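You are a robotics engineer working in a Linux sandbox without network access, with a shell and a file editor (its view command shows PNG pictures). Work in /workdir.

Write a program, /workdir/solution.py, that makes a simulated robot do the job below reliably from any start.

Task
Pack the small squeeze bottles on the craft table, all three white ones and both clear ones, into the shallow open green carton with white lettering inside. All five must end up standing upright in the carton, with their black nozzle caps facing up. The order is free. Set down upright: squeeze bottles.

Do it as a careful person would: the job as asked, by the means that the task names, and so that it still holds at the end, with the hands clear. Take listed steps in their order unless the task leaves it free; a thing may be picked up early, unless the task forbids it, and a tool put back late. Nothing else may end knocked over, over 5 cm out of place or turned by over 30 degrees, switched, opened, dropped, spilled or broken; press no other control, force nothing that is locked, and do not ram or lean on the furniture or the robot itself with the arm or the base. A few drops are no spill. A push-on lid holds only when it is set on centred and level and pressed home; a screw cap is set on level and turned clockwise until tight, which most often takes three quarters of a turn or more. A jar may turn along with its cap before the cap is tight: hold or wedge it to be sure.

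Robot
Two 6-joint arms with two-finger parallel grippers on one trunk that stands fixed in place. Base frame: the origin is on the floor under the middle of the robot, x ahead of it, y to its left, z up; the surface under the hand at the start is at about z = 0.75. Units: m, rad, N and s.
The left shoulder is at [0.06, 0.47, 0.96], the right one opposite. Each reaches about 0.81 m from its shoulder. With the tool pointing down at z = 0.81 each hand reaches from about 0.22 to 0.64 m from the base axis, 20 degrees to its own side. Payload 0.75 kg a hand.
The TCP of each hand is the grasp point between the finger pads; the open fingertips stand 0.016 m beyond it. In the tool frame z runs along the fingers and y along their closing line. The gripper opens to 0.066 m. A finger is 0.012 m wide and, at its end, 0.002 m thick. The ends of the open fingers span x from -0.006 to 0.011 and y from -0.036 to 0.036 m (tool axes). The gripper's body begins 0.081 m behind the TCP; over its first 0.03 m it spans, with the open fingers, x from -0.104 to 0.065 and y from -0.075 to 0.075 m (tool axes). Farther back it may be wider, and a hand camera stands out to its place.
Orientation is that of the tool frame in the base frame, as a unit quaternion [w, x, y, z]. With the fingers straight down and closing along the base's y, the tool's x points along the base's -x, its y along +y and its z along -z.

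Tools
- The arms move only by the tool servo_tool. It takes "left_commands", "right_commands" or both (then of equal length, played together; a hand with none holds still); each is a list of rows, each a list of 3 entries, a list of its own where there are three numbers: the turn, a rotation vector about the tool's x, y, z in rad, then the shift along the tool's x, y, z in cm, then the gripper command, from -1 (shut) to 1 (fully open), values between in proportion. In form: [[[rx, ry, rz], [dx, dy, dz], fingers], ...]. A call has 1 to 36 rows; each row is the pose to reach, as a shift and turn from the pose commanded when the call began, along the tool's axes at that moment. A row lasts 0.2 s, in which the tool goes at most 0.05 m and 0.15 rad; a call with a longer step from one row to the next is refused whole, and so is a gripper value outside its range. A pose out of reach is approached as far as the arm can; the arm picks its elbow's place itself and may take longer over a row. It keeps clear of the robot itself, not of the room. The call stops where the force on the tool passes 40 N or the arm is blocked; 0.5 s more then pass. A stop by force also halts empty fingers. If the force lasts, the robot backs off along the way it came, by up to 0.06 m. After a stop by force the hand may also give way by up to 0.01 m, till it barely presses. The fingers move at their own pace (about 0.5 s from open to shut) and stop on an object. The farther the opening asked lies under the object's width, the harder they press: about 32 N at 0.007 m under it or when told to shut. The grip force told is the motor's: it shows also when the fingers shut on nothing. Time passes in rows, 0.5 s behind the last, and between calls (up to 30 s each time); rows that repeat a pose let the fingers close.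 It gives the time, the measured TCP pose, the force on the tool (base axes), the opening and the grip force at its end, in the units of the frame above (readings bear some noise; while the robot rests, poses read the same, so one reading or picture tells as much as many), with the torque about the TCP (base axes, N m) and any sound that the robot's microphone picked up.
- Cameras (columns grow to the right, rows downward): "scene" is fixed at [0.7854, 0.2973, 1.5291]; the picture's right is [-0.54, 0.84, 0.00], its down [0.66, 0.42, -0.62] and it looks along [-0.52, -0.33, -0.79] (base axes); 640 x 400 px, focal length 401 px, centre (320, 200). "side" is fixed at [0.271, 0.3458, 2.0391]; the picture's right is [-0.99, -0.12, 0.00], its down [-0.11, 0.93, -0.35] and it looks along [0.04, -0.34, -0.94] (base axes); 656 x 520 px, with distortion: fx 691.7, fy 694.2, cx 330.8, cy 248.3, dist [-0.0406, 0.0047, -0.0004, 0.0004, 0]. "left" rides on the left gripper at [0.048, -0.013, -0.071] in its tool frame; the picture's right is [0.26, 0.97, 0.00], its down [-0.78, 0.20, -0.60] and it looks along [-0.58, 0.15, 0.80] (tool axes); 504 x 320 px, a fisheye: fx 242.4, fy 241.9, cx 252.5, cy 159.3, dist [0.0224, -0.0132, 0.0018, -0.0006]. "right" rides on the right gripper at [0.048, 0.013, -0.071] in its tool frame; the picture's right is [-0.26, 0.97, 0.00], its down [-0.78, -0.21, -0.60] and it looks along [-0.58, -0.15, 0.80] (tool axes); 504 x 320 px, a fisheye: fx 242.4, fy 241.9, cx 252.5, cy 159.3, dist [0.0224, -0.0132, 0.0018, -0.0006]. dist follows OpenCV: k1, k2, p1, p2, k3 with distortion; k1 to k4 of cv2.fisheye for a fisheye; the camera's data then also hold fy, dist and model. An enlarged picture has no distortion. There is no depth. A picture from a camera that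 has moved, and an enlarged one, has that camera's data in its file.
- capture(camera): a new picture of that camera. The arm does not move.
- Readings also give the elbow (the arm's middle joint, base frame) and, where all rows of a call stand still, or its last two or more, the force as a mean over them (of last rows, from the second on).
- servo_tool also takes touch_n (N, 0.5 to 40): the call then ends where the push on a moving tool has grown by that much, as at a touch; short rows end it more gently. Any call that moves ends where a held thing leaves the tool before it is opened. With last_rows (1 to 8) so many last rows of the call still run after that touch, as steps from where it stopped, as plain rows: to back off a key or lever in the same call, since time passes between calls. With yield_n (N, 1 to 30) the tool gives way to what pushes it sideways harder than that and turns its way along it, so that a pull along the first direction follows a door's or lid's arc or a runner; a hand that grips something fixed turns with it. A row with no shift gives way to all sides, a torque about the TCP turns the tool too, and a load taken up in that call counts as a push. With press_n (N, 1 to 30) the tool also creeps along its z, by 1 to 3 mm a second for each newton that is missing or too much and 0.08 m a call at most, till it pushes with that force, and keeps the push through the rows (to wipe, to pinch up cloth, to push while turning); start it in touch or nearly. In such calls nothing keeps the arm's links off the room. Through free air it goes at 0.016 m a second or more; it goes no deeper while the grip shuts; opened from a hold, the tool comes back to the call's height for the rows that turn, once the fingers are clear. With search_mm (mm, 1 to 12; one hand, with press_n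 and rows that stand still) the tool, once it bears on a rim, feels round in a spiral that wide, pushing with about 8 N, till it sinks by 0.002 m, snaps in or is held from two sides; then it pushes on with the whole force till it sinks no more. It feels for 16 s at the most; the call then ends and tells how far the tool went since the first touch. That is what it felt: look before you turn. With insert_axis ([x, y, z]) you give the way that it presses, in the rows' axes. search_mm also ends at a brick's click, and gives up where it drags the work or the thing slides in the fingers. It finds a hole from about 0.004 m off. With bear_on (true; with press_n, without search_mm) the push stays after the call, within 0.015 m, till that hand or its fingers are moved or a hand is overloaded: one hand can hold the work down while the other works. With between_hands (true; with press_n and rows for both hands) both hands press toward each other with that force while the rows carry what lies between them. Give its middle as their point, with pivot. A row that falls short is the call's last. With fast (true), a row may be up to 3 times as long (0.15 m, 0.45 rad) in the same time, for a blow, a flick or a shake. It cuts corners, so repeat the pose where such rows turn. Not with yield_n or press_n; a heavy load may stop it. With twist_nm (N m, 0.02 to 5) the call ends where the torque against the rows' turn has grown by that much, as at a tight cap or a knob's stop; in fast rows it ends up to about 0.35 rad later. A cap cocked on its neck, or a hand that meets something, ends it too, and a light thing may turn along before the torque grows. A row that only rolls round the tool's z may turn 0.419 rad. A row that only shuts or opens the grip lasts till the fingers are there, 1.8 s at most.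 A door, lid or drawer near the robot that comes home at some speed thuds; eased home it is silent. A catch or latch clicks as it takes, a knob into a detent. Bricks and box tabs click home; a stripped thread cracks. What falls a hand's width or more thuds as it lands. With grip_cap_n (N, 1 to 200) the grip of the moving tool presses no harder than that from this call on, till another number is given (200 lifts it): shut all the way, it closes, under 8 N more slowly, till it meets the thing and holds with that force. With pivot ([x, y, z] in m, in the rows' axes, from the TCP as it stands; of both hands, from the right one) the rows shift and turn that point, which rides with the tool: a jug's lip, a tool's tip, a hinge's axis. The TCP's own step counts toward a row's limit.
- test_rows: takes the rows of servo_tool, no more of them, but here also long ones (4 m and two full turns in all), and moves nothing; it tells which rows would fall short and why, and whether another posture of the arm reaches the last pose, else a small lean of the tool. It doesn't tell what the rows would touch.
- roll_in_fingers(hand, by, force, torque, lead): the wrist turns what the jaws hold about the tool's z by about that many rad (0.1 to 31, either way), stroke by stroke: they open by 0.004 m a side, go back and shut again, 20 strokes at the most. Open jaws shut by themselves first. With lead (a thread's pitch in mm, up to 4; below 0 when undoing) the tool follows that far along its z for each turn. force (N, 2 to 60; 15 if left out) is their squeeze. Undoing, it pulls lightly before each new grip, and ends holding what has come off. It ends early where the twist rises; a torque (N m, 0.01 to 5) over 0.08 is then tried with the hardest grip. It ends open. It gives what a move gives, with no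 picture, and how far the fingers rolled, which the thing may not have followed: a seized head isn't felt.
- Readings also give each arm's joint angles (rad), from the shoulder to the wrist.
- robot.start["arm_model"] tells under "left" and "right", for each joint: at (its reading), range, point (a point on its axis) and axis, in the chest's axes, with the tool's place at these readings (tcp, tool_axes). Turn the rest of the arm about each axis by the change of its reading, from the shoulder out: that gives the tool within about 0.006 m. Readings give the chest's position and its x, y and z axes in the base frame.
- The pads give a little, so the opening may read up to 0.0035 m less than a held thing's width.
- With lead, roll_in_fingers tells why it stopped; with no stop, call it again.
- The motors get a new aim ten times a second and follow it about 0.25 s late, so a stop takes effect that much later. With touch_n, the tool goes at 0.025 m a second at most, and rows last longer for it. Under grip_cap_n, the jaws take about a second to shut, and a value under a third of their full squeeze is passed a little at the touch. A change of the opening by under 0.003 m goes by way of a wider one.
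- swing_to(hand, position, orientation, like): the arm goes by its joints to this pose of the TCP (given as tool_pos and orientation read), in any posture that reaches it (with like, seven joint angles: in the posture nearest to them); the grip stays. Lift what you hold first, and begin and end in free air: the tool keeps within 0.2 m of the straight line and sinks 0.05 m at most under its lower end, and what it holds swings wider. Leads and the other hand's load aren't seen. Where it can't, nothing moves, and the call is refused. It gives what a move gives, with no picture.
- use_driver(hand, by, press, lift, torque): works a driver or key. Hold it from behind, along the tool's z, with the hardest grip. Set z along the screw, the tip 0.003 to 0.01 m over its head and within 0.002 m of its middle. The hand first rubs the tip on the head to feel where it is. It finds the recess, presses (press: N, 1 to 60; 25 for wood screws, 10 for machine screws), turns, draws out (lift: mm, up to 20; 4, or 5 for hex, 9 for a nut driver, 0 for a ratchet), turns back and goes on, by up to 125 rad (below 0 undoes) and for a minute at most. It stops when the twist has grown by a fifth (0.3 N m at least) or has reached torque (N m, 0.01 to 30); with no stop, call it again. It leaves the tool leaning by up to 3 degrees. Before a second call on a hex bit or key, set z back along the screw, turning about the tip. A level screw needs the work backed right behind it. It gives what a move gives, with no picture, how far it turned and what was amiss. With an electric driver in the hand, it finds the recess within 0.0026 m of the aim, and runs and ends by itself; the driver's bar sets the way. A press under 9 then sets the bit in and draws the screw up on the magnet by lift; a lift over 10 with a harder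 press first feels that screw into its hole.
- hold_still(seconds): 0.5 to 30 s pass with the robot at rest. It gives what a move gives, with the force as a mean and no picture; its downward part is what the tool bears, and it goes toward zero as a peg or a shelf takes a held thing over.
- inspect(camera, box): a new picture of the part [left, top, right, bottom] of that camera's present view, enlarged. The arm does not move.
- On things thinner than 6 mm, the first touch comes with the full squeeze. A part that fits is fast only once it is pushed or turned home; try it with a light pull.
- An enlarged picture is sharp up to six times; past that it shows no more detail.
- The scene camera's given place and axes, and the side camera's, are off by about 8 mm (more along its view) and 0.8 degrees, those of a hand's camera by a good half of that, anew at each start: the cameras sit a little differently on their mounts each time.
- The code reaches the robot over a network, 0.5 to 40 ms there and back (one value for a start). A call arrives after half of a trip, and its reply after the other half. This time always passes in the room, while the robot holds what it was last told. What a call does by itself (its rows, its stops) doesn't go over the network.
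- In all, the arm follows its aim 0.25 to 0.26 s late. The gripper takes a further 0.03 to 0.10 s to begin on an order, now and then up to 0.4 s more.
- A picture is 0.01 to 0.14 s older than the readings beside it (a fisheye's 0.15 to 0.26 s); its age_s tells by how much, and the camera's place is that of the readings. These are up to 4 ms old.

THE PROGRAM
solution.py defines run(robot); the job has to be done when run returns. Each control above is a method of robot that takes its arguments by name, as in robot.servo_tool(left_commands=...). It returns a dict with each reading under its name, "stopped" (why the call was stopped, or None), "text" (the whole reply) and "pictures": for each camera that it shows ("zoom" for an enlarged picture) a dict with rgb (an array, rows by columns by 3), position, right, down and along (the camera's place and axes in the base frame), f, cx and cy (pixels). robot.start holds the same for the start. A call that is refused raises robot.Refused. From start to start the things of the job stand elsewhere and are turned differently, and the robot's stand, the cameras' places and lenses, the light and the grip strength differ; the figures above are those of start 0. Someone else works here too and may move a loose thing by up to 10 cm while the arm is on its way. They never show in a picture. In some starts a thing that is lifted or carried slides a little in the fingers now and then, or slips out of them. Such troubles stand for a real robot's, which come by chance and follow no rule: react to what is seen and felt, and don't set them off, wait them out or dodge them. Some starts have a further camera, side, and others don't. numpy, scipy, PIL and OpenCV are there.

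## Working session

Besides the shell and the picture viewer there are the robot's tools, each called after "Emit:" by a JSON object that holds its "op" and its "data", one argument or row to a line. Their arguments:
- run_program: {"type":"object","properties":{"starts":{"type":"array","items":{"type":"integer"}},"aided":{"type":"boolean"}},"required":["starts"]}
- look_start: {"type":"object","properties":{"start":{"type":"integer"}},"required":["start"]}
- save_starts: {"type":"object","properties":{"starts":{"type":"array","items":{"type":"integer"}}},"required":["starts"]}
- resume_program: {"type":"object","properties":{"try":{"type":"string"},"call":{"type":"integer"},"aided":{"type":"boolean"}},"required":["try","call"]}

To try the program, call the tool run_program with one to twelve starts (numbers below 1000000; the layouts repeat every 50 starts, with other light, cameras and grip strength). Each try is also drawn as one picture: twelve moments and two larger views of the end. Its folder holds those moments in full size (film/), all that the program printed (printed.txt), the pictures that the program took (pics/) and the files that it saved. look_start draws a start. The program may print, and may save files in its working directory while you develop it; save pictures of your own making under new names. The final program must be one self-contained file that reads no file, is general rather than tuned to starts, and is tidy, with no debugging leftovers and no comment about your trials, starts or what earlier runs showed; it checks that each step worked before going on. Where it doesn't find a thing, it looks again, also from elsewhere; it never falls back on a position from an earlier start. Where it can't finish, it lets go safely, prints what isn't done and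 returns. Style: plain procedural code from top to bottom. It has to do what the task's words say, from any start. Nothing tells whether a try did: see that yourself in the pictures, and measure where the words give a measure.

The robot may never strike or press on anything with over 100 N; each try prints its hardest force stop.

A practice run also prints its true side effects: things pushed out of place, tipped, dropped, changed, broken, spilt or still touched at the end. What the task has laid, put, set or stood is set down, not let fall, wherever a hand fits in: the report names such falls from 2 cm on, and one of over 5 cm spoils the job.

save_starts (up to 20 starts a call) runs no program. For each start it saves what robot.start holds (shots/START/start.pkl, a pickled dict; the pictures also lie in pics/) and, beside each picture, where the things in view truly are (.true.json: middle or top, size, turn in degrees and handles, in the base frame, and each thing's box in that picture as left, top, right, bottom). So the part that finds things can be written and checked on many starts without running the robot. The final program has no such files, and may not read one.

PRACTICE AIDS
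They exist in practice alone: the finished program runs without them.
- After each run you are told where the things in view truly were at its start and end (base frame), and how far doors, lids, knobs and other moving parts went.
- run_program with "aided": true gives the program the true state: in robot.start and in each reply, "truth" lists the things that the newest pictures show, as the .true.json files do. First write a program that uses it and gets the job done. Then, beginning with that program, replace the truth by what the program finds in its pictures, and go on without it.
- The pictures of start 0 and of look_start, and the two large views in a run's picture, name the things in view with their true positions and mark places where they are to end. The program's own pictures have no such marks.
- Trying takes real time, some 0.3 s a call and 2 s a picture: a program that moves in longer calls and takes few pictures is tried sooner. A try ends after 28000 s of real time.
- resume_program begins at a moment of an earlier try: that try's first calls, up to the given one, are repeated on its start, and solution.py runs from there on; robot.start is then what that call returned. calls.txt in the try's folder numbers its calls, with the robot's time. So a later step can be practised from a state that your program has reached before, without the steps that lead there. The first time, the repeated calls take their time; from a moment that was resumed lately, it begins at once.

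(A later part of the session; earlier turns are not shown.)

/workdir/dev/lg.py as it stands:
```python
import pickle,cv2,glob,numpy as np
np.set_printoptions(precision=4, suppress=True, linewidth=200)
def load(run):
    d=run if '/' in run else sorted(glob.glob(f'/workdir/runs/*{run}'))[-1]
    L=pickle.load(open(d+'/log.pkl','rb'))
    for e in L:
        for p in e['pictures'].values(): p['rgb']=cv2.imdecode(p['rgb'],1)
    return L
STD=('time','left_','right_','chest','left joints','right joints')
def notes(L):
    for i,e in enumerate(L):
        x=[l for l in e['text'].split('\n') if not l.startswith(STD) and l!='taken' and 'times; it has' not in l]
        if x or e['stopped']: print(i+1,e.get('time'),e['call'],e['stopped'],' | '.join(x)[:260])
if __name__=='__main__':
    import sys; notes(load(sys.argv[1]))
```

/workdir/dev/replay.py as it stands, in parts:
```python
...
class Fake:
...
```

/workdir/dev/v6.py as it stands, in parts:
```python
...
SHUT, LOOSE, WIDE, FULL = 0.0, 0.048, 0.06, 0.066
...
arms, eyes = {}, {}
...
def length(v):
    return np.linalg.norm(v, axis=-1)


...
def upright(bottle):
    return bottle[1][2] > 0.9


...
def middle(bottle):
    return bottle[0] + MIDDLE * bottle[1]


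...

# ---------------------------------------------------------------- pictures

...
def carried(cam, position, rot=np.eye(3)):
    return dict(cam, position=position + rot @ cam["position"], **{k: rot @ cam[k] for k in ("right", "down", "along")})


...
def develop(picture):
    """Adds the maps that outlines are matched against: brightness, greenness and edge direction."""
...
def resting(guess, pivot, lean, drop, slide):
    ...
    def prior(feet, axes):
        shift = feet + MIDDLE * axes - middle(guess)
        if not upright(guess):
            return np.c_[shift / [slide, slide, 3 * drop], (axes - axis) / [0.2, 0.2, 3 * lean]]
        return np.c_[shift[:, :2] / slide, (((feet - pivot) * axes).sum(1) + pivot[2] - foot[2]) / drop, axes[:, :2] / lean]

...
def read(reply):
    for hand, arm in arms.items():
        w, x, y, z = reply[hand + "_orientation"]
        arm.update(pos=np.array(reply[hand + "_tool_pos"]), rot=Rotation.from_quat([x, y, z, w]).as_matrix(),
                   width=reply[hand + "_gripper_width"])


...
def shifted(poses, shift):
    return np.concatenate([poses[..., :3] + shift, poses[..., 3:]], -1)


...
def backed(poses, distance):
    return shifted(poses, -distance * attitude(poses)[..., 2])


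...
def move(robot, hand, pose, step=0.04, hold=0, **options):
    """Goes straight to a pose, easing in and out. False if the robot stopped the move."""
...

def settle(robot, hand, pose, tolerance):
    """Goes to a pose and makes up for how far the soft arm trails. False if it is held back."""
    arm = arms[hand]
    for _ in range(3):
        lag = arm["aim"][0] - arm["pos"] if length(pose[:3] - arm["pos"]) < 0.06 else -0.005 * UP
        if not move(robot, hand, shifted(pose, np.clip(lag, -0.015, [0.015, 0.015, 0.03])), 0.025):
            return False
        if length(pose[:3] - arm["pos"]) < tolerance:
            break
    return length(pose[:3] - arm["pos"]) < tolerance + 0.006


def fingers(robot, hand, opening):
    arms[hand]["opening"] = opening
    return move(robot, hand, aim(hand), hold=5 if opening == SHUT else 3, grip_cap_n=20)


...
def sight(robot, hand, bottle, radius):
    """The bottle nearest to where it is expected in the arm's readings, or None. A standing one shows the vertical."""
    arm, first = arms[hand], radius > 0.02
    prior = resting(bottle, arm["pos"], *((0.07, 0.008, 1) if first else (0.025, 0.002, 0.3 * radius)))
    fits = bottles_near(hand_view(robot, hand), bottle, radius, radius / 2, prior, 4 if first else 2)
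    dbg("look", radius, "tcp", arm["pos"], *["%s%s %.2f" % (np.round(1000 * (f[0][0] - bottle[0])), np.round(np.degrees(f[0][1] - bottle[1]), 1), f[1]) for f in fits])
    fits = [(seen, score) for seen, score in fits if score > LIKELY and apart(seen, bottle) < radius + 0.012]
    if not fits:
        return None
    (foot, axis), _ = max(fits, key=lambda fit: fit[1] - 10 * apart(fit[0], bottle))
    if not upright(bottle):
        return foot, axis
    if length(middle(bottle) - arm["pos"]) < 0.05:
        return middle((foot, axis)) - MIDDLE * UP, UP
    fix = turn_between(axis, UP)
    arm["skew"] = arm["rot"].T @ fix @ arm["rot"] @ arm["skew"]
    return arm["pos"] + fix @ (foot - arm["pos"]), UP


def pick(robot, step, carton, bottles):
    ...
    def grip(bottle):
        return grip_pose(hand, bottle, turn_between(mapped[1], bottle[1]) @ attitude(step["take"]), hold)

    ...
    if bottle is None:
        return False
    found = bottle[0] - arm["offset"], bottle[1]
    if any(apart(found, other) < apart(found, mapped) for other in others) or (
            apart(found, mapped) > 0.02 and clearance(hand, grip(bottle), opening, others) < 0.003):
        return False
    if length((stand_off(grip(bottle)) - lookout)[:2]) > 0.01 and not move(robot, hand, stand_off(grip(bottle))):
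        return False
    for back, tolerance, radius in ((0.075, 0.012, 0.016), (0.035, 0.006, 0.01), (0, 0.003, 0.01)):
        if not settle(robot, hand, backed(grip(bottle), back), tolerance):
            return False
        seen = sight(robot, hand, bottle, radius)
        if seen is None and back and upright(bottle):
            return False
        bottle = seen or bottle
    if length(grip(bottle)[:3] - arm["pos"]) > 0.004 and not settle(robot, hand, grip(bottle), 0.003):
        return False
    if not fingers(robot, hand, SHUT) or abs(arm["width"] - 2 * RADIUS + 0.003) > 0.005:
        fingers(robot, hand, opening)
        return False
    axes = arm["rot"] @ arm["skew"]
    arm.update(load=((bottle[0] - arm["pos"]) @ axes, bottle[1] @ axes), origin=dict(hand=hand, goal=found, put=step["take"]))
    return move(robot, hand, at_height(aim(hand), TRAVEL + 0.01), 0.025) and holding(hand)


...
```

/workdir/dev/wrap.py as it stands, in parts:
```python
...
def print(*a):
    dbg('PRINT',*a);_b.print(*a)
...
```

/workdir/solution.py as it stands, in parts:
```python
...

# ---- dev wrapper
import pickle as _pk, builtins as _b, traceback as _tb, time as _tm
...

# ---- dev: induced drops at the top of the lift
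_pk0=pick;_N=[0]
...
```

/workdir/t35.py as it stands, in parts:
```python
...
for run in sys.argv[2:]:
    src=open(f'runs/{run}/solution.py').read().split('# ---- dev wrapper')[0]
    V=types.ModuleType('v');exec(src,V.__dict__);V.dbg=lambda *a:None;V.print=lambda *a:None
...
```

Emit:
{"op": "run_program", "data": {
  "starts": [550,553,556,559,562,566],
  "aided": true
}}

```text
start 550: the program ran to its end; ended at 605 s after 407 calls; force stops 0; side effects: medium was dropped, not set down; dropper was dropped, not set down; picture: runs/017_start550/film.png
truly, at the start (base frame, m): white squeeze bottle middle [0.418, -0.248, 0.794], turned -172.0 degrees; green paint carton middle [0.548, 0.026, 0.768], turned 95.0 degrees; clear squeeze bottle middle [0.414, 0.125, 0.794], turned -29.0 degrees; white squeeze bottle middle [0.277, -0.226, 0.794], turned 92.0 degrees; white squeeze bottle middle [0.31, 0.067, 0.794], turned 116.0 degrees; clear squeeze bottle middle [0.42, -0.159, 0.794], turned 145.0 degrees; nozzle cap middle [0.418, -0.248, 0.85], turned -172.0 degrees; nozzle cap middle [0.31, 0.067, 0.85], turned 116.0 degrees; nozzle cap middle [0.42, -0.159, 0.85], turned 145.0 degrees; nozzle cap middle [0.414, 0.125, 0.85], turned -29.0 degrees; nozzle cap middle [0.277, -0.226, 0.85], turned 92.0 degrees; spare palette middle [0.555, -0.315, 0.756], turned 180.0 degrees; dial middle [0.5, -0.47, 0.798], turned to 0.0 degrees (shut 0.0, open 355.0); kitchen timer middle [0.5, -0.47, 0.767], turned -90.0 degrees; bottle cap middle [0.673, -0.464, 0.945], turned 170.0 degrees; green soda bottle middle [0.673, -0.464, 0.849], turned 170.0 degrees
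truly, at the end (base frame, m): white squeeze bottle middle [0.531, -0.042, 0.818], turned -32.0 degrees; green paint carton middle [0.549, 0.026, 0.768], turned 95.0 degrees; clear squeeze bottle middle [0.513, 0.09, 0.818], turned -63.0 degrees; white squeeze bottle middle [0.523, 0.029, 0.818], turned 44.0 degrees; white squeeze bottle middle [0.574, 0.094, 0.818], turned 93.0 degrees; clear squeeze bottle middle [0.595, -0.037, 0.818], turned -139.0 degrees; stoneware jar middle [0.505, -0.62, 0.802], turned 180.0 degrees
truly, parts that move: dial turns from 0 (shut) to 355 (open) degrees: 0 at the start, 0 to 0 on the way, 0 at the end; dryer switch slides from 0 (shut) to 12 (open) mm: -0 at the start, -0 to -0 on the way, -0 at the end
All 5 bottles stand upright in the carton.

start 553: the program ran to its end; ended at 699 s after 486 calls; force stops 0; side effects: medium was dropped, not set down; medium was dropped, not set down; medium was dropped, not set down; picture: runs/017_start553/film.png
truly, at the start (base frame, m): white squeeze bottle middle [0.314, -0.059, 0.794], turned -83.0 degrees; green paint carton middle [0.49, -0.033, 0.768], turned 178.0 degrees; clear squeeze bottle middle [0.481, 0.219, 0.794], turned -179.0 degrees; white squeeze bottle middle [0.312, -0.284, 0.794], turned 129.0 degrees; white squeeze bottle middle [0.304, 0.168, 0.794], turned -176.0 degrees; clear squeeze bottle middle [0.238, -0.14, 0.794], turned 118.0 degrees; nozzle cap middle [0.304, 0.168, 0.85], turned -176.0 degrees; nozzle cap middle [0.238, -0.14, 0.85], turned 118.0 degrees; nozzle cap middle [0.314, -0.059, 0.85], turned -83.0 degrees; nozzle cap middle [0.312, -0.284, 0.85], turned 129.0 degrees; nozzle cap middle [0.481, 0.219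, 0.85], turned -179.0 degrees; spare palette middle [0.505, -0.265, 0.756], turned 180.0 degrees; dial middle [0.45, -0.42, 0.798], turned to 0.0 degrees (shut 0.0, open 355.0); work card middle [0.48, 0.32, 0.75], turned -90.0 degrees; kitchen timer middle [0.45, -0.42, 0.767], turned -90.0 degrees; bottle cap middle [0.623, -0.414, 0.945], turned 170.0 degrees
truly, at the end (base frame, m): white squeeze bottle middle [0.492, -0.066, 0.818], turned 22.0 degrees; green paint carton middle [0.491, -0.033, 0.768], turned 178.0 degrees; clear squeeze bottle middle [0.519, -0.003, 0.818], turned 119.0 degrees; white squeeze bottle middle [0.561, -0.067, 0.818], turned -169.0 degrees; white squeeze bottle middle [0.425, -0.007, 0.818], turned 81.0 degrees; clear squeeze bottle middle [0.425, -0.063, 0.818], turned 101.0 degrees; stoneware jar middle [0.455, -0.57, 0.802], turned 180.0 degrees; hair dryer plug middle [0.475, 0.55, 0.802], turned 0.0 degrees; used round brush middle [0.209, -1.051, 0.841], turned -180.0 degrees
truly, parts that move: dial turns from 0 (shut) to 355 (open) degrees: 0 at the start, 0 to 0 on the way, 0 at the end; dryer switch slides from 0 (shut) to 12 (open) mm: -0 at the start, -0 to -0 on the way, -0 at the end
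All 5 bottles stand upright in the carton.

start 556: the program ran to its end; ended at 736 s after 512 calls; force stops 0; side effects: medium was dropped, not set down; medium was dropped, not set down; picture: runs/017_start556/film.png
truly, at the start (base frame, m): white squeeze bottle middle [0.382, -0.237, 0.794], turned -180.0 degrees; green paint carton middle [0.45, 0.041, 0.768], turned -132.0 degrees; clear squeeze bottle middle [0.39, 0.337, 0.794], turned 134.0 degrees; white squeeze bottle middle [0.327, -0.131, 0.794], turned 3.0 degrees; white squeeze bottle middle [0.276, 0.295, 0.794], turned -150.0 degrees; clear squeeze bottle middle [0.243, -0.04, 0.794], turned 65.0 degrees; nozzle cap middle [0.39, 0.337, 0.85], turned 134.0 degrees; nozzle cap middle [0.276, 0.295, 0.85], turned -150.0 degrees; nozzle cap middle [0.243, -0.04, 0.85], turned 65.0 degrees; work card middle [0.48, 0.32, 0.75], turned -90.0 degrees; nozzle cap middle [0.327, -0.131, 0.85], turned 3.0 degrees; rubber stamp middle [0.59, 0.3, 0.786], turned -90.0 degrees; hair dryer cord middle [0.554, 0.44, 0.769]; nozzle cap middle [0.382, -0.237, 0.85], turned -180.0 degrees; hair dryer plug middle [0.475, 0.55, 0.802], turned 0.0 degrees; blue ink pad middle [0.632, 0.195, 0.756], turned -90.0 degrees
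truly, at the end (base frame, m): white squeeze bottle middle [0.434, -0.032, 0.818], turned -139.0 degrees; green paint carton middle [0.451, 0.041, 0.768], turned -132.0 degrees; clear squeeze bottle middle [0.403, 0.031, 0.818], turned 58.0 degrees; white squeeze bottle middle [0.476, 0.019, 0.818], turned 47.0 degrees; white squeeze bottle middle [0.487, 0.127, 0.818], turned 172.0 degrees; clear squeeze bottle middle [0.523, 0.072, 0.818], turned 154.0 degrees; stoneware jar middle [0.455, -0.57, 0.802], turned 180.0 degrees; hair dryer plug middle [0.475, 0.55, 0.802], turned 0.0 degrees; used round brush middle [0.209, -1.051, 0.841], turned -180.0 degrees
truly, parts that move: dial turns from 0 (shut) to 355 (open) degrees: 0 at the start, 0 to 0 on the way, 0 at the end; dryer switch slides from 0 (shut) to 12 (open) mm: -0 at the start, -0 to -0 on the way, -0 at the end; dryer fan turns from 0 (shut) to 360 (open) degrees: -0.1 at the start, -0.1 to -0.1 on the way, -0.1 at the end
All 5 bottles stand upright in the carton.

start 559: the program ran to its end; ended at 683 s after 436 calls; force stops 5, the hardest at 58 N; side effects: dropper tipped; dropper was dropped, not set down; medium was dropped, not set down; medium was dropped, not set down; clear squeeze bottle was let fall 19 cm into its place; picture: runs/017_start559/film.png
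truly, at the start (base frame, m): white squeeze bottle middle [0.524, -0.017, 0.794], turned 45.0 degrees; green paint carton middle [0.332, 0.056, 0.768], turned -90.0 degrees; clear squeeze bottle middle [0.504, 0.18, 0.794], turned -100.0 degrees; white squeeze bottle middle [0.506, -0.142, 0.794], turned 144.0 degrees; white squeeze bottle middle [0.376, 0.244, 0.794], turned -167.0 degrees; clear squeeze bottle middle [0.251, -0.143, 0.794], turned -63.0 degrees; nozzle cap middle [0.376, 0.244, 0.85], turned -167.0 degrees; nozzle cap middle [0.251, -0.143, 0.85], turned -63.0 degrees; nozzle cap middle [0.504, 0.18, 0.85], turned -100.0 degrees; nozzle cap middle [0.506, -0.142, 0.85], turned 144.0 degrees; nozzle cap middle [0.524, -0.017, 0.85], turned 45.0 degrees; work card middle [0.53, 0.32, 0.75], turned -90.0 degrees; rubber stamp middle [0.64, 0.3, 0.786], turned -90.0 degrees; blue ink pad middle [0.682, 0.195, 0.756], turned -90.0 degrees; hair dryer cord middle [0.604, 0.44, 0.769]; hair dryer plug middle [0.525, 0.55, 0.802], turned 0.0 degrees
truly, at the end (base frame, m): white squeeze bottle middle [0.301, 0.081, 0.818], turned 21.0 degrees; green paint carton middle [0.333, 0.056, 0.768], turned -90.0 degrees; clear squeeze bottle middle [0.367, 0.053, 0.818], turned -137.0 degrees; white squeeze bottle middle [0.366, -0.009, 0.818], turned 132.0 degrees; white squeeze bottle middle [0.369, 0.12, 0.818], turned 135.0 degrees; clear squeeze bottle middle [0.212, -0.08, 0.767], turned -157.0 degrees; stoneware jar middle [0.505, -0.57, 0.802], turned 180.0 degrees; hair dryer plug middle [0.525, 0.55, 0.802], turned 0.0 degrees
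truly, parts that move: dial turns from 0 (shut) to 355 (open) degrees: 0 at the start, 0 to 0 on the way, 0 at the end; dryer switch slides from 0 (shut) to 12 (open) mm: -0 at the start, -0 to -0 on the way, -0 at the end
Not done: 4 of 5 bottles stand in the carton; 0 stand outside it, 1 lie on their side and 0 were not seen.

start 562: the program ran to its end; ended at 662 s after 426 calls; force stops 0; side effects: medium was dropped, not set down; medium was dropped, not set down; picture: runs/017_start562/film.png
truly, at the start (base frame, m): white squeeze bottle middle [0.412, -0.259, 0.794], turned -143.0 degrees; green paint carton middle [0.496, -0.069, 0.768], turned -33.0 degrees; clear squeeze bottle middle [0.544, 0.175, 0.794], turned -27.0 degrees; white squeeze bottle middle [0.385, -0.334, 0.794], turned -121.0 degrees; white squeeze bottle middle [0.242, 0.142, 0.794], turned -8.0 degrees; clear squeeze bottle middle [0.282, -0.169, 0.794], turned -145.0 degrees; nozzle cap middle [0.385, -0.334, 0.85], turned -121.0 degrees; nozzle cap middle [0.412, -0.259, 0.85], turned -143.0 degrees; nozzle cap middle [0.242, 0.142, 0.85], turned -8.0 degrees; bottle cap middle [0.673, -0.464, 0.945], turned 170.0 degrees; dial middle [0.5, -0.47, 0.798], turned to 0.0 degrees (shut 0.0, open 355.0); kitchen timer middle [0.5, -0.47, 0.767], turned -90.0 degrees; green soda bottle middle [0.673, -0.464, 0.849], turned 170.0 degrees; spare palette middle [0.555, -0.315, 0.756], turned 180.0 degrees; nozzle cap middle [0.282, -0.169, 0.85], turned -145.0 degrees; mug lid middle [0.633, -0.626, 0.88], turned 180.0 degrees
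truly, at the end (base frame, m): white squeeze bottle middle [0.441, -0.067, 0.818], turned -107.0 degrees; green paint carton middle [0.497, -0.069, 0.768], turned -33.0 degrees; clear squeeze bottle middle [0.457, -0.006, 0.818], turned -56.0 degrees; white squeeze bottle middle [0.51, -0.037, 0.818], turned -71.0 degrees; white squeeze bottle middle [0.577, -0.072, 0.818], turned -119.0 degrees; clear squeeze bottle middle [0.54, -0.132, 0.818], turned 153.0 degrees; stoneware jar middle [0.505, -0.62, 0.802], turned 180.0 degrees
truly, parts that move: dial turns from 0 (shut) to 355 (open) degrees: 0 at the start, 0 to 0 on the way, 0 at the end; dryer switch slides from 0 (shut) to 12 (open) mm: -0 at the start, -0 to -0 on the way, -0 at the end
All 5 bottles stand upright in the carton.

start 566: the program ran to its end; ended at 717 s after 466 calls; force stops 0; side effects: medium was dropped, not set down; medium was dropped, not set down; picture: runs/017_start566/film.png
truly, at the start (base frame, m): white squeeze bottle middle [0.509, -0.105, 0.794], turned -82.0 degrees; green paint carton middle [0.453, 0.056, 0.768], turned 146.0 degrees; clear squeeze bottle middle [0.369, 0.303, 0.794], turned -30.0 degrees; white squeeze bottle middle [0.243, -0.163, 0.794], turned -55.0 degrees; white squeeze bottle middle [0.253, 0.258, 0.794], turned -166.0 degrees; clear squeeze bottle middle [0.388, -0.141, 0.794], turned -75.0 degrees; nozzle cap middle [0.388, -0.141, 0.85], turned -75.0 degrees; nozzle cap middle [0.243, -0.163, 0.85], turned -55.0 degrees; nozzle cap middle [0.509, -0.105, 0.85], turned -82.0 degrees; nozzle cap middle [0.253, 0.258, 0.85], turned -166.0 degrees; nozzle cap middle [0.369, 0.303, 0.85], turned -30.0 degrees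; spare palette middle [0.505, -0.265, 0.756], turned 180.0 degrees; work card middle [0.48, 0.32, 0.75], turned -90.0 degrees; dial middle [0.45, -0.42, 0.798], turned to 0.0 degrees (shut 0.0, open 355.0); kitchen timer middle [0.45, -0.42, 0.767], turned -90.0 degrees; rubber stamp middle [0.59, 0.3, 0.786], turned -90.0 degrees
truly, at the end (base frame, m): white squeeze bottle middle [0.477, 0.003, 0.818], turned -8.0 degrees; green paint carton middle [0.456, 0.053, 0.768], turned 146.0 degrees; clear squeeze bottle middle [0.535, 0.04, 0.818], turned 14.0 degrees; white squeeze bottle middle [0.426, 0.113, 0.818], turned -12.0 degrees; white squeeze bottle middle [0.479, 0.079, 0.818], turned -109.0 degrees; clear squeeze bottle middle [0.381, 0.066, 0.818], turned -29.0 degrees; stoneware jar middle [0.455, -0.57, 0.802], turned 180.0 degrees; hair dryer plug middle [0.475, 0.55, 0.802], turned 0.0 degrees; used round brush middle [0.209, -1.051, 0.841], turned -180.0 degrees
truly, parts that move: dial turns from 0 (shut) to 355 (open) degrees: 0 at the start, 0 to 0 on the way, 0 at the end; dryer switch slides from 0 (shut) to 12 (open) mm: -0 at the start, -0 to -0 on the way, -0 at the end
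All 5 bottles stand upright in the carton.
```

```bash
cd /workdir; grep -n "RECOVER\|FAILED\|STOPPED\| aside \|out of reach" runs/017_start559/dbg.txt | cut -c1-250; for n in 550 553 556 562 566; do echo $n $(grep -c "RECOVER" runs/017_start$n/dbg.txt) $(grep -c "FAILED" runs/017_start$n/dbg.txt) $(grep -c " aside " runs/017_start$n/dbg.txt) $(grep -c "STOPPED" runs/017_start$n/dbg.txt); done
```

```text
41:  71.0 #43 RECOVER induced drop 5.815
44:  75.8 #45 PICK FAILED
165: 241.3 #157 RECOVER induced drop 1.051
168: 245.9 #159 PICK FAILED
287: 402.8 #269 RECOVER induced drop 0.8783
290: 407.5 #271 PICK FAILED
300: 413.6 #277 aside 17.36 right (0.018, 0.06) [ 0.2358 -0.1274  0.7668 -0.4281  0.9037 -0.0035] take [ 0.2319 -0.1148  0.7741  2.0123  0.2587  0.52  ] goal [ 0.3315 -0.23    0.768  -0.0292  0.9996  0.    ] put [ 1.6    -0.0028  0.5236]
311: 442.5 #292 STOPPED stopped in row 1 (right hand): the force on the tool passed its limit at 46 N (the readings are from after the stop); the commanded pose is now the measured one
313: 442.5 #292 PICK FAILED
324: 456.9 #300 aside 21.29 right (0.018, 0.06) [ 0.2348 -0.1257  0.7674 -0.4286  0.9031 -0.0251] take [ 0.2309 -0.1128  0.7744  2.0073  0.2587  0.4976] goal [ 0.3315 -0.23    0.768  -0.0292  0.9996  0.    ] put [ 1.6    -0.0028  0.5236]
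335: 486.3 #315 STOPPED stopped in row 3 (right hand): the force on the tool passed its limit at 58 N (the readings are from after the stop); the commanded pose is now the measured one
337: 486.3 #315 PICK FAILED
348: 501.1 #323 aside 22.61 right (0.018, 0.048) [ 0.2355 -0.1269  0.767  -0.4284  0.9035 -0.0132] take [ 0.2281 -0.1071  0.7735  2.0101  0.2587 -0.0136] goal [ 0.3315 -0.23    0.768  -0.0292  0.9996  0.    ] put [ 1.6    -0.0028 -0.    ]
351: 501.1 #325 aside 23.26 right (0.018, 0.06) [ 0.2355 -0.1269  0.767  -0.4284  0.9035 -0.0132] take [ 0.2321 -0.1161  0.7726 -1.1315 -0.2587 -0.2482] goal [ 0.38   -0.1799  0.768  -1.     -0.0016  0.    ] put [ 0.0016  0.0029 -0.2618]
364: 529.5 #342 STOPPED stopped in row 1 (right hand): the force on the tool passed its limit at 47 N (the readings are from after the stop); the commanded pose is now the measured one
366: 529.5 #342 PICK FAILED
377: 541.5 #350 aside 23.6 right (0.018, 0.048) [ 0.2357 -0.1272  0.7671 -0.4286  0.9033 -0.0163] take [ 0.2282 -0.1074  0.7735  2.0095  0.2587 -0.0168] goal [ 0.3315 -0.23    0.768  -0.0292  0.9996  0.    ] put [ 1.6    -0.0028 -0.    ]
380: 541.5 #352 aside 27.2 right (0.018, 0.06) [ 0.2357 -0.1272  0.7671 -0.4286  0.9033 -0.0163] take [ 0.2322 -0.1163  0.7727 -1.1321 -0.2587 -0.245 ] goal [ 0.38   -0.1799  0.768  -1.     -0.0016  0.    ] put [ 0.0016  0.0029 -0.2618]
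395: 571.7 #372 move right [ 0.2157 -0.1027  0.7519 -1.1437 -0.2587 -0.2731] err [12.6 -4.2 20.2] F [5.8, -12.5, 37.3] w 0.0571 ["right hand out of reach, approached as far as the arm can: row 1 (row 1: the arm would meet the robot's body; short by 0
396: 571.7 #372 PICK FAILED
407: 583.8 #380 aside 33.34 right (0.018, 0.06) [ 0.2348 -0.1256  0.7673 -0.4289  0.9029 -0.0267] take [ 0.2309 -0.1128  0.7742  2.0072  0.2587  0.496 ] goal [ 0.3315 -0.23    0.768  -0.0292  0.9996  0.    ] put [ 1.6    -0.0028  0.5236]
418: 613.4 #395 STOPPED stopped in row 3 (right hand): the force on the tool passed its limit at 49 N (the readings are from after the stop); the commanded pose is now the measured one
420: 613.4 #395 PICK FAILED
431: 628.0 #403 aside 25.66 right (0.018, 0.048) [ 0.2355 -0.127   0.7671 -0.4285  0.9033 -0.0193] take [ 0.228  -0.1071  0.7735  2.0086  0.2587 -0.02  ] goal [ 0.3315 -0.23    0.768  -0.0292  0.9996  0.    ] put [ 1.6    -0.0028 -0.    ]
434: 628.0 #405 aside 38.28 right (0.018, 0.06) [ 0.2355 -0.127   0.7671 -0.4285  0.9033 -0.0193] take [ 0.232  -0.1161  0.7727 -1.133  -0.2587 -0.2418] goal [ 0.38   -0.1799  0.768  -1.     -0.0016  0.    ] put [ 0.0016  0.0029 -0.2618]
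449: 658.3 #425 STOPPED stopped in row 1 (right hand): the force on the tool passed its limit at 48 N (the readings are from after the stop); the commanded pose is now the measured one
451: 658.3 #425 PICK FAILED
462: 670.3 #433 aside 26.51 right (0.018, 0.048) [ 0.2359 -0.1276  0.7669 -0.4277  0.9039 -0.0079] take [ 0.2285 -0.1078  0.7735  2.0107  0.2587 -0.0082] goal [ 0.3315 -0.23    0.768  -0.0292  0.9996  0.    ] put [ 1.6    -0.0028 -0.    ]
465: 670.3 #435 aside 23.32 right (0.018, 0.048) [ 0.2359 -0.1276  0.7669 -0.4277  0.9039 -0.0079] take [ 0.2285 -0.1078  0.7735  2.0107  0.2587 -0.0082] goal [ 0.3315 -0.23    0.768  -0.0292  0.9996  0.    ] put [ 1.6    -0.0028 -0.    ]
550 3 4 1 0
553 3 6 1 3
556 3 4 13 0
562 3 5 3 2
566 3 6 6 3
```

View /workdir/runs/017_start559/film.png

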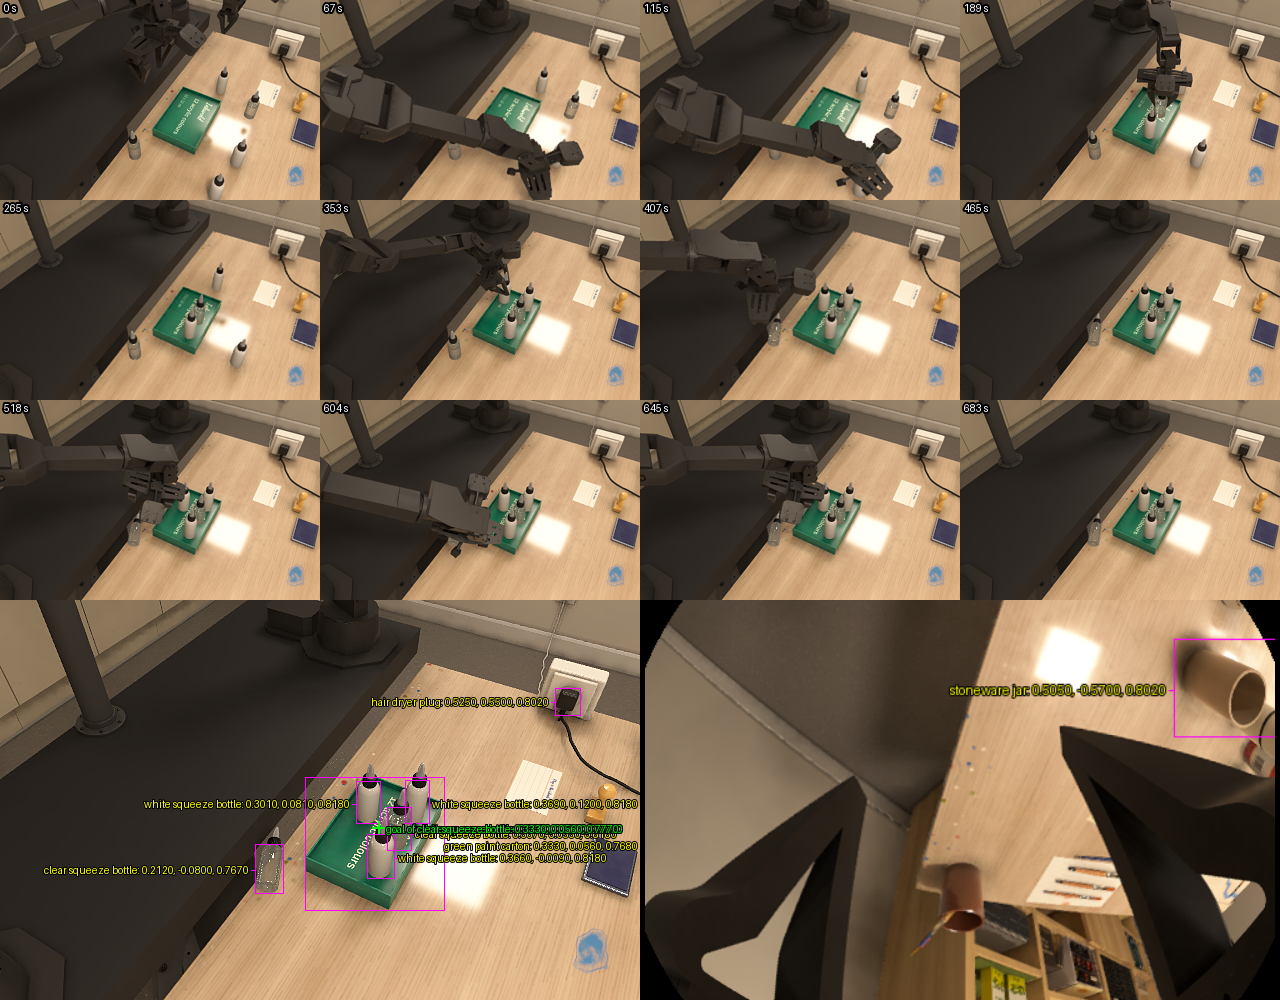

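```bash
cd /workdir; sed -n '301,313p;325,337p;352,366p' runs/017_start559/dbg.txt | cut -c1-200; for n in 553 562 566; do grep -h -B1 "STOPPED" runs/017_start$n/dbg.txt | cut -c1-110; done
```

```text
 425.8 #279 move right [ 0.29   -0.47    1.0601  0.      0.      0.    ] err [-4.8 -0.5 -0.7] F [-9.6, -0.6, -5.0] w 0.0599 
 432.1 #280 move right [ 0.3038 -0.1709  0.985   2.0123  0.2587  0.52  ] err [-1.5 -3.2  3.6] F [-11.4, -7.7, -3.5] w 0.0599 
 433.0 #281 move right [ 0.3038 -0.1709  0.925   2.0123  0.2587  0.52  ] err [1.  0.2 8.7] F [2.5, -0.3, 6.3] w 0.0599 
 433.0 #282 watch scene 0.1547 0.5924 0.5781 
 434.6 #284 look 0.05 tcp [ 0.3043 -0.1708  0.9319] [ -9.   9. -14.][2.2 0.9 2.7] 0.62 [-4.  6. -6.][ 1.3  0.6 -0. ] 0.62
 437.0 #285 move right [ 0.2544 -0.1277  0.8234  1.9868  0.2586  0.5192] err [2.8 2.3 7.6] F [3.0, 0.7, 5.8] w 0.0599 
 438.0 #287 look 0.016 tcp [ 0.257  -0.1255  0.8307] [ 1. -3.  5.][-0.5 -0.2  0.6] 0.44 [ 1. -3.  4.][-0.4 -0.2  1.2] 0.44
 439.3 #288 move right [ 0.2357 -0.1153  0.7876  1.9868  0.2586  0.5192] err [3.6 3.5 7.9] F [2.7, 1.5, 5.2] w 0.0599 
 440.3 #290 look 0.01 tcp [ 0.2384 -0.1116  0.7943] [-0. -0. -1.][-2.5 -1.2 -2.3] 0.11 [-2. -1.  2.][ 1.   0.4 -0.8] 0.12
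 441.6 #291 move right [ 0.2215 -0.1041  0.7587  1.9868  0.2586  0.5192] err [ 7.8  1.6 15.1] F [4.7, -12.4, 24.3] w 0.0584 
 442.5 #292 STOPPED stopped in row 1 (right hand): the force on the tool passed its limit at 46 N (the readings are from after the stop); the commanded pose is now the measured one
 442.5 #292 move right [ 0.2163 -0.102   0.7505  1.9868  0.2586  0.5192] err [12.6 -0.7 23.6] F [0.5, -2.1, 5.3] w 0.059 
 442.5 #292 PICK FAILED
 469.4 #302 move right [ 0.29   -0.47    1.0601  0.      0.      0.    ] err [-4.7 -1.  -4.2] F [-9.1, -1.5, -5.8] w 0.06 
 475.7 #303 move right [ 0.3003 -0.1651  0.985   2.0073  0.2587  0.4976] err [-1.  -2.7 -5.3] F [-11.6, -7.8, -2.5] w 0.06 
 476.6 #304 move right [ 0.3003 -0.1651  0.925   2.0073  0.2587  0.4976] err [ 0.9 -1.6 -1.3] F [1.8, -0.3, 6.1] w 0.06 
 476.6 #305 watch scene 0.2798 0.5969 0.584 
 478.4 #307 look 0.05 tcp [ 0.3007 -0.1669  0.9223] [-13.  12. -21.][3.2 1.2 6.3] 0.62 [-12.  11. -21.][3.2 1.2 6.2] 0.62
 479.6 #308 move right [ 0.2997 -0.1819  0.9108  1.9756  0.2596  0.6088] err [-1.9 -1.3 -6.8] F [5.3, 3.0, 1.0] w 0.06 
 481.7 #309 move right [ 0.2473 -0.1266  0.8067  1.9756  0.2596  0.6088] err [ 1.8 -1.2 -1.7] F [3.1, 0.6, 5.9] w 0.06 
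 482.7 #311 look 0.016 tcp [ 0.2486 -0.1275  0.8043] [-2.  2.  4.][0.7 0.3 0.3] 0.12 [-3.  3.  2.][-0.4 -0.1 -1.1] 0.09
 484.0 #312 move right [ 0.2293 -0.108   0.7823  1.9756  0.2596  0.6088] err [-0.6 -1.6 -0.5] F [1.5, -0.5, 4.7] w 0.06 
 485.0 #314 look 0.01 tcp [ 0.2284 -0.1095  0.7815] [-5. -1.  4.][ 4.1  1.5 -0.6] 0.06 [-5. -1.  4.][ 4.2  1.5 -0.6] 0.07
 486.3 #315 STOPPED stopped in row 3 (right hand): the force on the tool passed its limit at 58 N (the readings are from after the stop); the commanded pose is now the measured one
 486.3 #315 move right [ 0.2169 -0.0919  0.753   1.9756  0.2596  0.6088] err [  8.7 -14.4  21.4] F [0.6, -1.1, 3.3] w 0.0591 
 486.3 #315 PICK FAILED
 513.5 #327 move right [ 0.29   -0.47    1.0601  0.      0.      0.    ] err [-3.4 -1.6 -3.1] F [-9.2, -1.1, -5.2] w 0.0599 
 517.4 #328 move right [ 0.2571 -0.0725  0.985  -1.1315 -0.2587 -0.2482] err [ 0.4 -4.8 -4.9] F [-8.6, -14.0, -2.5] w 0.0599 
 518.3 #329 move right [ 0.2571 -0.0725  0.925  -1.1315 -0.2587 -0.2482] err [ 1.5 -2.2  0.5] F [2.1, 1.5, 5.2] w 0.0599 
 518.3 #330 watch scene 0.1616 0.5937 0.5649 
 519.9 #332 look 0.05 tcp [ 0.2586 -0.0749  0.9236] [-3.  1. -4.][1.8 0.8 3.7] 0.87 [-4.  1. -5.][1.8 0.8 3.3] 0.87 [-4.  1. -4.][1.9 0.8 3.5] 0.87
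 521.4 #333 move right [ 0.2859 -0.1384  0.925  -1.1489 -0.2591 -0.3157] err [ -1.6  -2.3 -15.1] F [11.4, 12.5, -1.6] w 0.0599 
 523.3 #334 move right [ 0.2518 -0.1205  0.8304 -1.1489 -0.2591 -0.3157] err [ 1.3 -0.3 -1.4] F [3.0, 1.1, 6.6] w 0.0599 
 524.3 #336 look 0.016 tcp [ 0.2528 -0.1207  0.8286] [-2. -3. -3.][ 0.5  0.2 -0.3] 0.16 [-1. -3. -1.][0.9 0.3 0.8] 0.16
 525.6 #337 move right [ 0.2368 -0.113   0.8004 -1.1489 -0.2591 -0.3157] err [ 0.8 -1.  -0.1] F [2.2, 2.5, 5.6] w 0.0599 
 526.6 #339 look 0.01 tcp [ 0.2374 -0.1141  0.7998] [ 0. -3.  2.][ 0.6  0.3 -0.9] 0.18 [-0. -4.  1.][1.2 0.5 0.3] 0.18
 527.8 #340 move right [ 0.225  -0.1057  0.767  -1.1489 -0.2591 -0.3157] err [ 3.4 -2.   5.5] F [5.2, -3.3, 19.5] w 0.0584 
 528.6 #341 move right [ 0.2222 -0.1047  0.761  -1.1489 -0.2591 -0.3157] err [ 7.  -2.6 11.3] F [5.8, -9.5, 32.7] w 0.0573 
 529.5 #342 STOPPED stopped in row 1 (right hand): the force on the tool passed its limit at 47 N (the readings are from after the stop); the commanded pose is now the measured one
 529.5 #342 move right [ 0.2185 -0.1042  0.7551 -1.1489 -0.2591 -0.3157] err [ 9.9 -3.5 17.7] F [1.6, -1.1, 5.8] w 0.059 
 529.5 #342 PICK FAILED
 285.0 #183 move right [ 0.2354 -0.139   0.8037  0.0767 -0.      0.3491] err [1.5 2.  4.2] F [0.4, 3.8, 5.8] w
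 287.4 #184 STOPPED stopped in row 10 (right hand): the held thing left the tool; the commanded pose is now th
--
 326.4 #220 move right [ 0.2949 -0.0406  0.8166  1.6172 -0.      0.3491] err [-0.9 -3.1 -5.3] F [-5.5, -9.3, 2
 329.0 #221 STOPPED stopped in row 11 (right hand): the held thing left the tool; the commanded pose is now th
--
 613.9 #432 move left [ 0.3066  0.1425  0.8056 -0.1554  0.      0.4887] err [ 1.1 -0.9  3.4] F [-4.3, 5.5, 4.6
 616.3 #433 STOPPED stopped in row 10 (left hand): the held thing left the tool; the commanded pose is now the
 189.4 #113 move right [ 0.281  -0.1655  0.8071  0.1322  0.      0.3491] err [ 2.5 -3.1  2.3] F [-3.5, -9.4, 2
 191.7 #114 STOPPED stopped in row 9 (right hand): the held thing left the tool; the commanded pose is now the
--
 590.0 #377 move right [ 0.4349 -0.2435  0.8147  1.0385  0.      0.1745] err [-5.5 -0.7 -6. ] F [-12.8, -5.4, 
 592.5 #378 STOPPED stopped in row 10 (right hand): the held thing left the tool; the commanded pose is now th
 200.7 #132 move left [ 0.2698  0.0957  0.8095 -1.7965  0.      0.6283] err [-2.8  4.8 -4.1] F [-4.6, 5.7, 5.1
 203.1 #133 STOPPED stopped in row 10 (left hand): the held thing left the tool; the commanded pose is now the
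--
 420.4 #273 move left [ 0.2639  0.1103  0.8099 -1.5411  0.      0.1745] err [-2.1  3.  -3.9] F [-2.8, 5.7, 4.0
 422.9 #274 STOPPED stopped in row 11 (left hand): the held thing left the tool; the commanded pose is now the
--
 579.3 #385 move right [ 0.5094 -0.099   0.805   1.1977  0.      0.6283] err [ 1.3 -0.3  2.3] F [-3.4, -2.4, 5
 581.7 #386 STOPPED stopped in row 10 (right hand): the held thing left the tool; the commanded pose is now th
```

```bash
cd /workdir; diff <(sed -n '/^def rows/,/^def set_out/p' dev/v3.py) <(sed -n '/^def rows/,/^def set_out/p' dev/v6.py) | cut -c1-170; diff <(sed -n '/^def grip_pose/,/^def options/p' dev/v3.py) <(sed -n '/^def grip_pose/,/^def options/p' dev/v6.py) | cut -c1-170; python3 - <<'E'
import pickle
for r in ('016_start500','014_start500'):
    L=pickle.load(open(f'/workdir/runs/{r}/log.pkl','rb'))
    G=[i for i,e in enumerate(L) if 'grip_cap_n' in e['args'] and any(k.endswith('commands') and v[2]==-1 for k,v in e['args'].items())]
    i=G[-1]
    for e in L[i-1:i+3]:
        h='right'
        print(r,e['time'],e['call'],{k:(v if not isinstance(v,list) else [[round(x,2) for x in v[1]],v[2]]) for k,v in e['args'].items()},e.get(h+'_gripper_width'),e.get(h+'_grasp_force'),e.get(h+'_tool_pos'))
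    print([l for l in L[i+1]['text'].split('\n') if not l.startswith(('left','right','chest','time'))])
E
```

```text
21,22c21
<         arm["astray"] |= "out of reach" in reply["text"]
<         if reply["stopped"]:
---
>         if reply["stopped"] or "out of reach" in reply["text"]:
24c23
<             return False
---
>             return not reply["stopped"] and length(pose[:3] - arm["pos"]) < 0.02
33c32
<         if not move(robot, hand, shifted(pose, np.clip(lag, -0.015, 0.015)), 0.025):
---
>         if not move(robot, hand, shifted(pose, np.clip(lag, -0.015, [0.015, 0.015, 0.03])), 0.025):
1,2c1,2
< def grip_pose(hand, bottle, rots):
<     """Pinches a standing bottle above its middle, a lying one with the fingertips just off the table."""
---
> def grip_pose(hand, bottle, rots, hold):
>     """Pinches a bottle this far from its foot; a lying one with the fingertips just off the table."""
4c4
<     point = foot + (MIDDLE - 0.008 * rots[..., 2] @ axis)[..., None] * axis - 0.003 * rots[..., 0]
---
>     point = foot + (hold - 0.008 * rots[..., 2] @ axis)[..., None] * axis - 0.003 * rots[..., 0]
8c8
< def options(bottle, tilts, opening, carton, others):
---
> def options(bottle, tilts, opening, carton, others, hold=MIDDLE):Traceback (most recent call last):
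  File "<stdin>", line 8, in <module>
KeyError: 'time'
```

```bash
cd /workdir; python3 - <<'E'
import pickle
for r in ('016_start500','014_start500'):
    L=pickle.load(open(f'/workdir/runs/{r}/log.pkl','rb'))
    G=[i for i,e in enumerate(L) if 'grip_cap_n' in e['args'] and any(k.endswith('commands') and v[2]==-1 for k,v in e['args'].items())]
    i=G[-1]
    for e in L[i-2:i+3]:
        h='right'
        print(r,e.get('time'),e['call'],{k:(v if not isinstance(v,list) else [[round(x,2) for x in v[1]],v[2]]) for k,v in e['args'].items()},e.get(h+'_gripper_width'),e.get(h+'_grasp_force'),e.get(h+'_tool_pos'))
E
cat > t43.py <<'E'
import pickle,glob,numpy as np,collections
for d in sorted(glob.glob('runs/*/log.pkl')):
    if d[5:8]<'006': continue
    L=pickle.load(open(d,'rb'));s=''
    for i,e in enumerate(L[:-1]):
        if e['call']!='servo_tool': continue
        if 'held thing' in (e['stopped'] or ''): s+='X'
        h='left' if 'left_commands' in e['args'] else 'right'
        if 'grip_cap_n' in e['args'] and e['args'][h+'_commands'][2]==-1 and 0.025<e[h+'_gripper_width']<0.04: s+='.'
    print(d[5:-8].replace('_start',':')+s,end='  ')
E
python3 t43.py
```

```text
016_start500 271.1 hold_still {'seconds': 0.5} 0.0597 0.1 [0.4078, -0.1434, 0.8087]
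016_start500 None capture {'camera': 'right'} None None None
016_start500 273.8 servo_tool {'right_commands': [[0.0, 0.0, 0.0], -1.0], 'grip_cap_n': 20} 0.0332 19.2 [0.4085, -0.1432, 0.8086]
016_start500 276.7 servo_tool {'right_commands': [[-11.25, 1.05, -15.27], -1.0]} 0.0332 19.3 [0.4079, -0.1434, 0.9804]
016_start500 278.8 servo_tool {'right_commands': [[-10.05, 10.31, 9.36], -1.0]} 0.0332 19.7 [0.526, -0.0203, 0.9861]
014_start500 318.1 hold_still {'seconds': 0.5} 0.0598 0.0 [0.4076, -0.1437, 0.8092]
014_start500 None capture {'camera': 'right'} None None None
014_start500 320.9 servo_tool {'right_commands': [[0.0, 0.0, 0.0], -1.0], 'grip_cap_n': 20} 0.0333 19.2 [0.4094, -0.1426, 0.8094]
014_start500 323.8 servo_tool {'right_commands': [[-11.34, 0.99, -15.33], -1.0]} 0.0001 19.2 [0.4085, -0.1435, 0.9727]
014_start500 324.7 servo_tool {'right_commands': [[-1.6, 0.09, -2.21], -1.0]} 0.0001 19.5 [0.4075, -0.145, 0.9802]
006:1.....  006:2.....  006:3.....  006:4  006:5....  006:6.....  007:10....  007:11.....  007:12.....  007:13.....  007:14.....  007:15.....  007:16.....  007:4.....  007:5.....  007:7.....  007:8.....  007:9.....  008:50  008:51  008:54  008:58...  008:62  008:66.....  009:100.....  009:101.....  009:104.....  009:108.....  009:112.....  009:117.....  009:118.....  009:119.....  010:150.......  010:152............  010:153........  010:155.......  010:156..X....  010:157......X..  012:200.X..X..X..X....  012:201..........X.  012:202..X.......  012:206........  012:209.....  012:211.......  012:213.......  012:215.....  014:209.....  014:500.....X  014:503.....  014:504.....  014:506.....  014:510.X.....  014:516.X....  014:519.....  015:200.  015:510.  015:516.  016:200.....  016:500.....  016:510.....  016:516.....  017:550.........  017:553.....X.X.....X.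  017:556...........  017:559.......  017:562...X.......X.  017:566...X....X...X..  
```

```bash
cd /workdir; cp dev/v6.py dev/v6a.py; cat > /tmp/ed7.py <<'E'
s=open('dev/v6a.py').read()
def rep(a,b,n=1):
    global s
    assert s.count(a)==n,(s.count(a),a)
    s=s.replace(a,b)
def cut(a,b,new):
    global s
    i=s.index(a);j=s.index(b,i);s=s[:i]+new+s[j:]
rep('''shift / [slide, slide, 3 * drop]''','''shift / [slide, slide, 0.003]''')
rep('''radius, radius / 2, prior, 4 if first else 2)''','''radius, radius / 2 if upright(bottle) else 0.004, prior, 4 if first else 2)''')
rep('''        if not move(robot, hand, shifted(pose, np.clip(lag, -0.015, [0.015, 0.015, 0.03])), 0.025):
''','''        if not move(robot, hand, shifted(pose, np.clip(lag, -0.015, [0.015, 0.015, 0.03])), 0.025, **options):
''')
rep('''def settle(robot, hand, pose, tolerance):''','''def settle(robot, hand, pose, tolerance, **options):''')
cut('''    for back, tolerance, radius in ((0.075''','''    if not fingers(robot, hand, SHUT)''','''    stages = [(0.075, 0.012, 0.016), (0.035, 0.006, 0.01)] + [(0, 0.003, 0.01)] * upright(mapped)
    for back, tolerance, radius in stages:
        if not settle(robot, hand, backed(grip(bottle), back), tolerance):
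            return False
        seen = sight(robot, hand, bottle, radius)
        if seen is None and back and upright(mapped):
            return False
        bottle = seen or bottle
    if length(grip(bottle)[:3] - arm["pos"]) > 0.004:
        # Beside a fallen bottle the fingertips may meet the table a little early.
        arrived = settle(robot, hand, grip(bottle), 0.003, **({} if upright(mapped) else dict(touch_n=12)))
        if not arrived and (upright(mapped) or length(grip(bottle)[:3] - arm["pos"]) > 0.014):
            return False
''')
rep('''    return bottle[1][2] > 0.9''','''    return bool(bottle[1][2] > 0.9)''')
open('dev/v6.py','w').write(s)
E
python3 /tmp/ed7.py; cat > t44.py <<'E'
# collect looks at fallen bottles from logged runs
import sys,pickle,types;sys.path.insert(0,'dev')
import numpy as np,cv2
from lg import load
from replay import Fake
out=[]
for run in sys.argv[2:]:
    src=open(f'runs/{run}/solution.py').read()
    main,rest=src.split('# ---- dev wrapper')
    V=types.ModuleType('v');exec(main,V.__dict__);V.dbg=lambda *a:None;V.print=lambda *a:None
    if '# ---- dev: induced' in rest: exec('#'+rest.split('# ---- dev: induced')[1],V.__dict__)
    L=load(run);R=Fake(L);si=V.sight
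    def sight(robot,hand,bottle,radius):
        a=V.arms[hand];sk=a['skew'];r=si(robot,hand,bottle,radius)
        if not V.upright(bottle): out.append(dict(run=run,n=R.i,hand=hand,guess=bottle,fit=r,mount=a['mount'],pic=L[R.i-1]['pictures'][hand],pos=a['pos'],rot=a['rot'],skew=sk,radius=radius))
        return r
    V.sight=sight
    try: V.run(R)
    except Exception as e: print(run,'ERR',repr(e)[:200])
    print(run,len(out),flush=True)
pickle.dump(out,open(sys.argv[1],'wb'))
E
(OMP_NUM_THREADS=1 timeout 570 python3 t44.py p0.pkl 017_start559 017_start550 017_start553 > o0.txt 2>&1 &  OMP_NUM_THREADS=1 timeout 570 python3 t44.py p1.pkl 017_start556 017_start562 017_start566 > o1.txt 2>&1; wait); cat o0.txt o1.txt | cut -c1-200
```

```text
017_start559 20
017_start550 24
017_start553 28
017_start556 16
017_start562 20
```

```bash
cd /workdir; cat o1.txt; ls -la p0.pkl p1.pkl; cat > t45.py <<'E'
import sys,pickle,types;sys.path.insert(0,'dev')
import numpy as np
np.set_printoptions(precision=0,suppress=True,linewidth=220)
V=types.ModuleType('v');exec(open(sys.argv[1]).read(),V.__dict__);S=[]
V.dbg=lambda *a:S.append(max(float(x.split()[-1]) for x in a[4:]))
prev=None
for f in sys.argv[2:]:
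  for d in pickle.load(open(f,'rb')):
    h=d['hand'];V.arms[h]=dict(pos=d['pos'],rot=d['rot'],skew=d['skew'])
    V.hand_view=lambda *a:V.carried(dict(V.develop(d['pic']),name=h,range=0.42,lean=0.04,**d['mount']),d['pos'],d['rot']@d['skew'])
    first=d['radius']>0.02
    if first: g0=d['guess'];prev=g0;print('\n',d['run'][-3:],d['n'],end=' ')
    r=V.sight(None,h,prev,d['radius']);prev=r or prev
    o=d['fit']
    print('|',None if o is None else 1000*(V.middle(o)-V.middle(g0)),None if r is None else 1000*(V.middle(r)-V.middle(g0)),'%.2f'%S[-1],end=' ')
E
python3 t45.py dev/v6.py p0.pkl
```

```text
017_start556 16
017_start562 20
-rw-r--r-- 1 agent agent 13570224 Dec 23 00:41 p0.pkl
-rw-r--r-- 1 agent agent 16791632 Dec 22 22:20 p1.pkl

 559 284 | [-3.  6. -6.] [-0.  2. -2.] 0.62 | None None 0.44 | None None 0.17 
 559 307 | [-10.  12. -16.] [ 0.  1. -2.] 0.62 | None None 0.19 | None None 0.10 
 559 332 | [-2.  2. -1.] [-2.  2. -1.] 0.87 | None None 0.16 | None None 0.18 
 559 359 | [-3.  2. -2.] [-3.  2. -2.] 0.87 | None None 0.17 | None None 0.18 | None None 0.19 
 559 387 | [ -5.   8. -10.] [ 2. -1. -1.] 0.60 | None None 0.11 | None None 0.17 
 559 412 | [-2.  2. -1.] [-2.  2. -1.] 0.86 | None None 0.17 | None None 0.18 | None None 0.19 
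 550 311 | [ -2. -22. -27.] [ -1. -26.  -2.] 0.81 | [ -9. -23. -21.] [-11. -25.  -5.] 0.76 | [-10. -23. -18.] [-13. -27.  -8.] 0.78 | [-12. -23. -17.] [-12. -23. -16.] 0.79 
 553 235 | [ 3.  4. -6.] [ 4.  2. -3.] 0.86 | [ 3.  1. -4.] [ 3.  1. -3.] 0.87 | [ 2. -1. -3.] [ 2. -1. -3.] 0.88 | [ 2. -1. -3.] [ 2. -1. -3.] 0.88 
```

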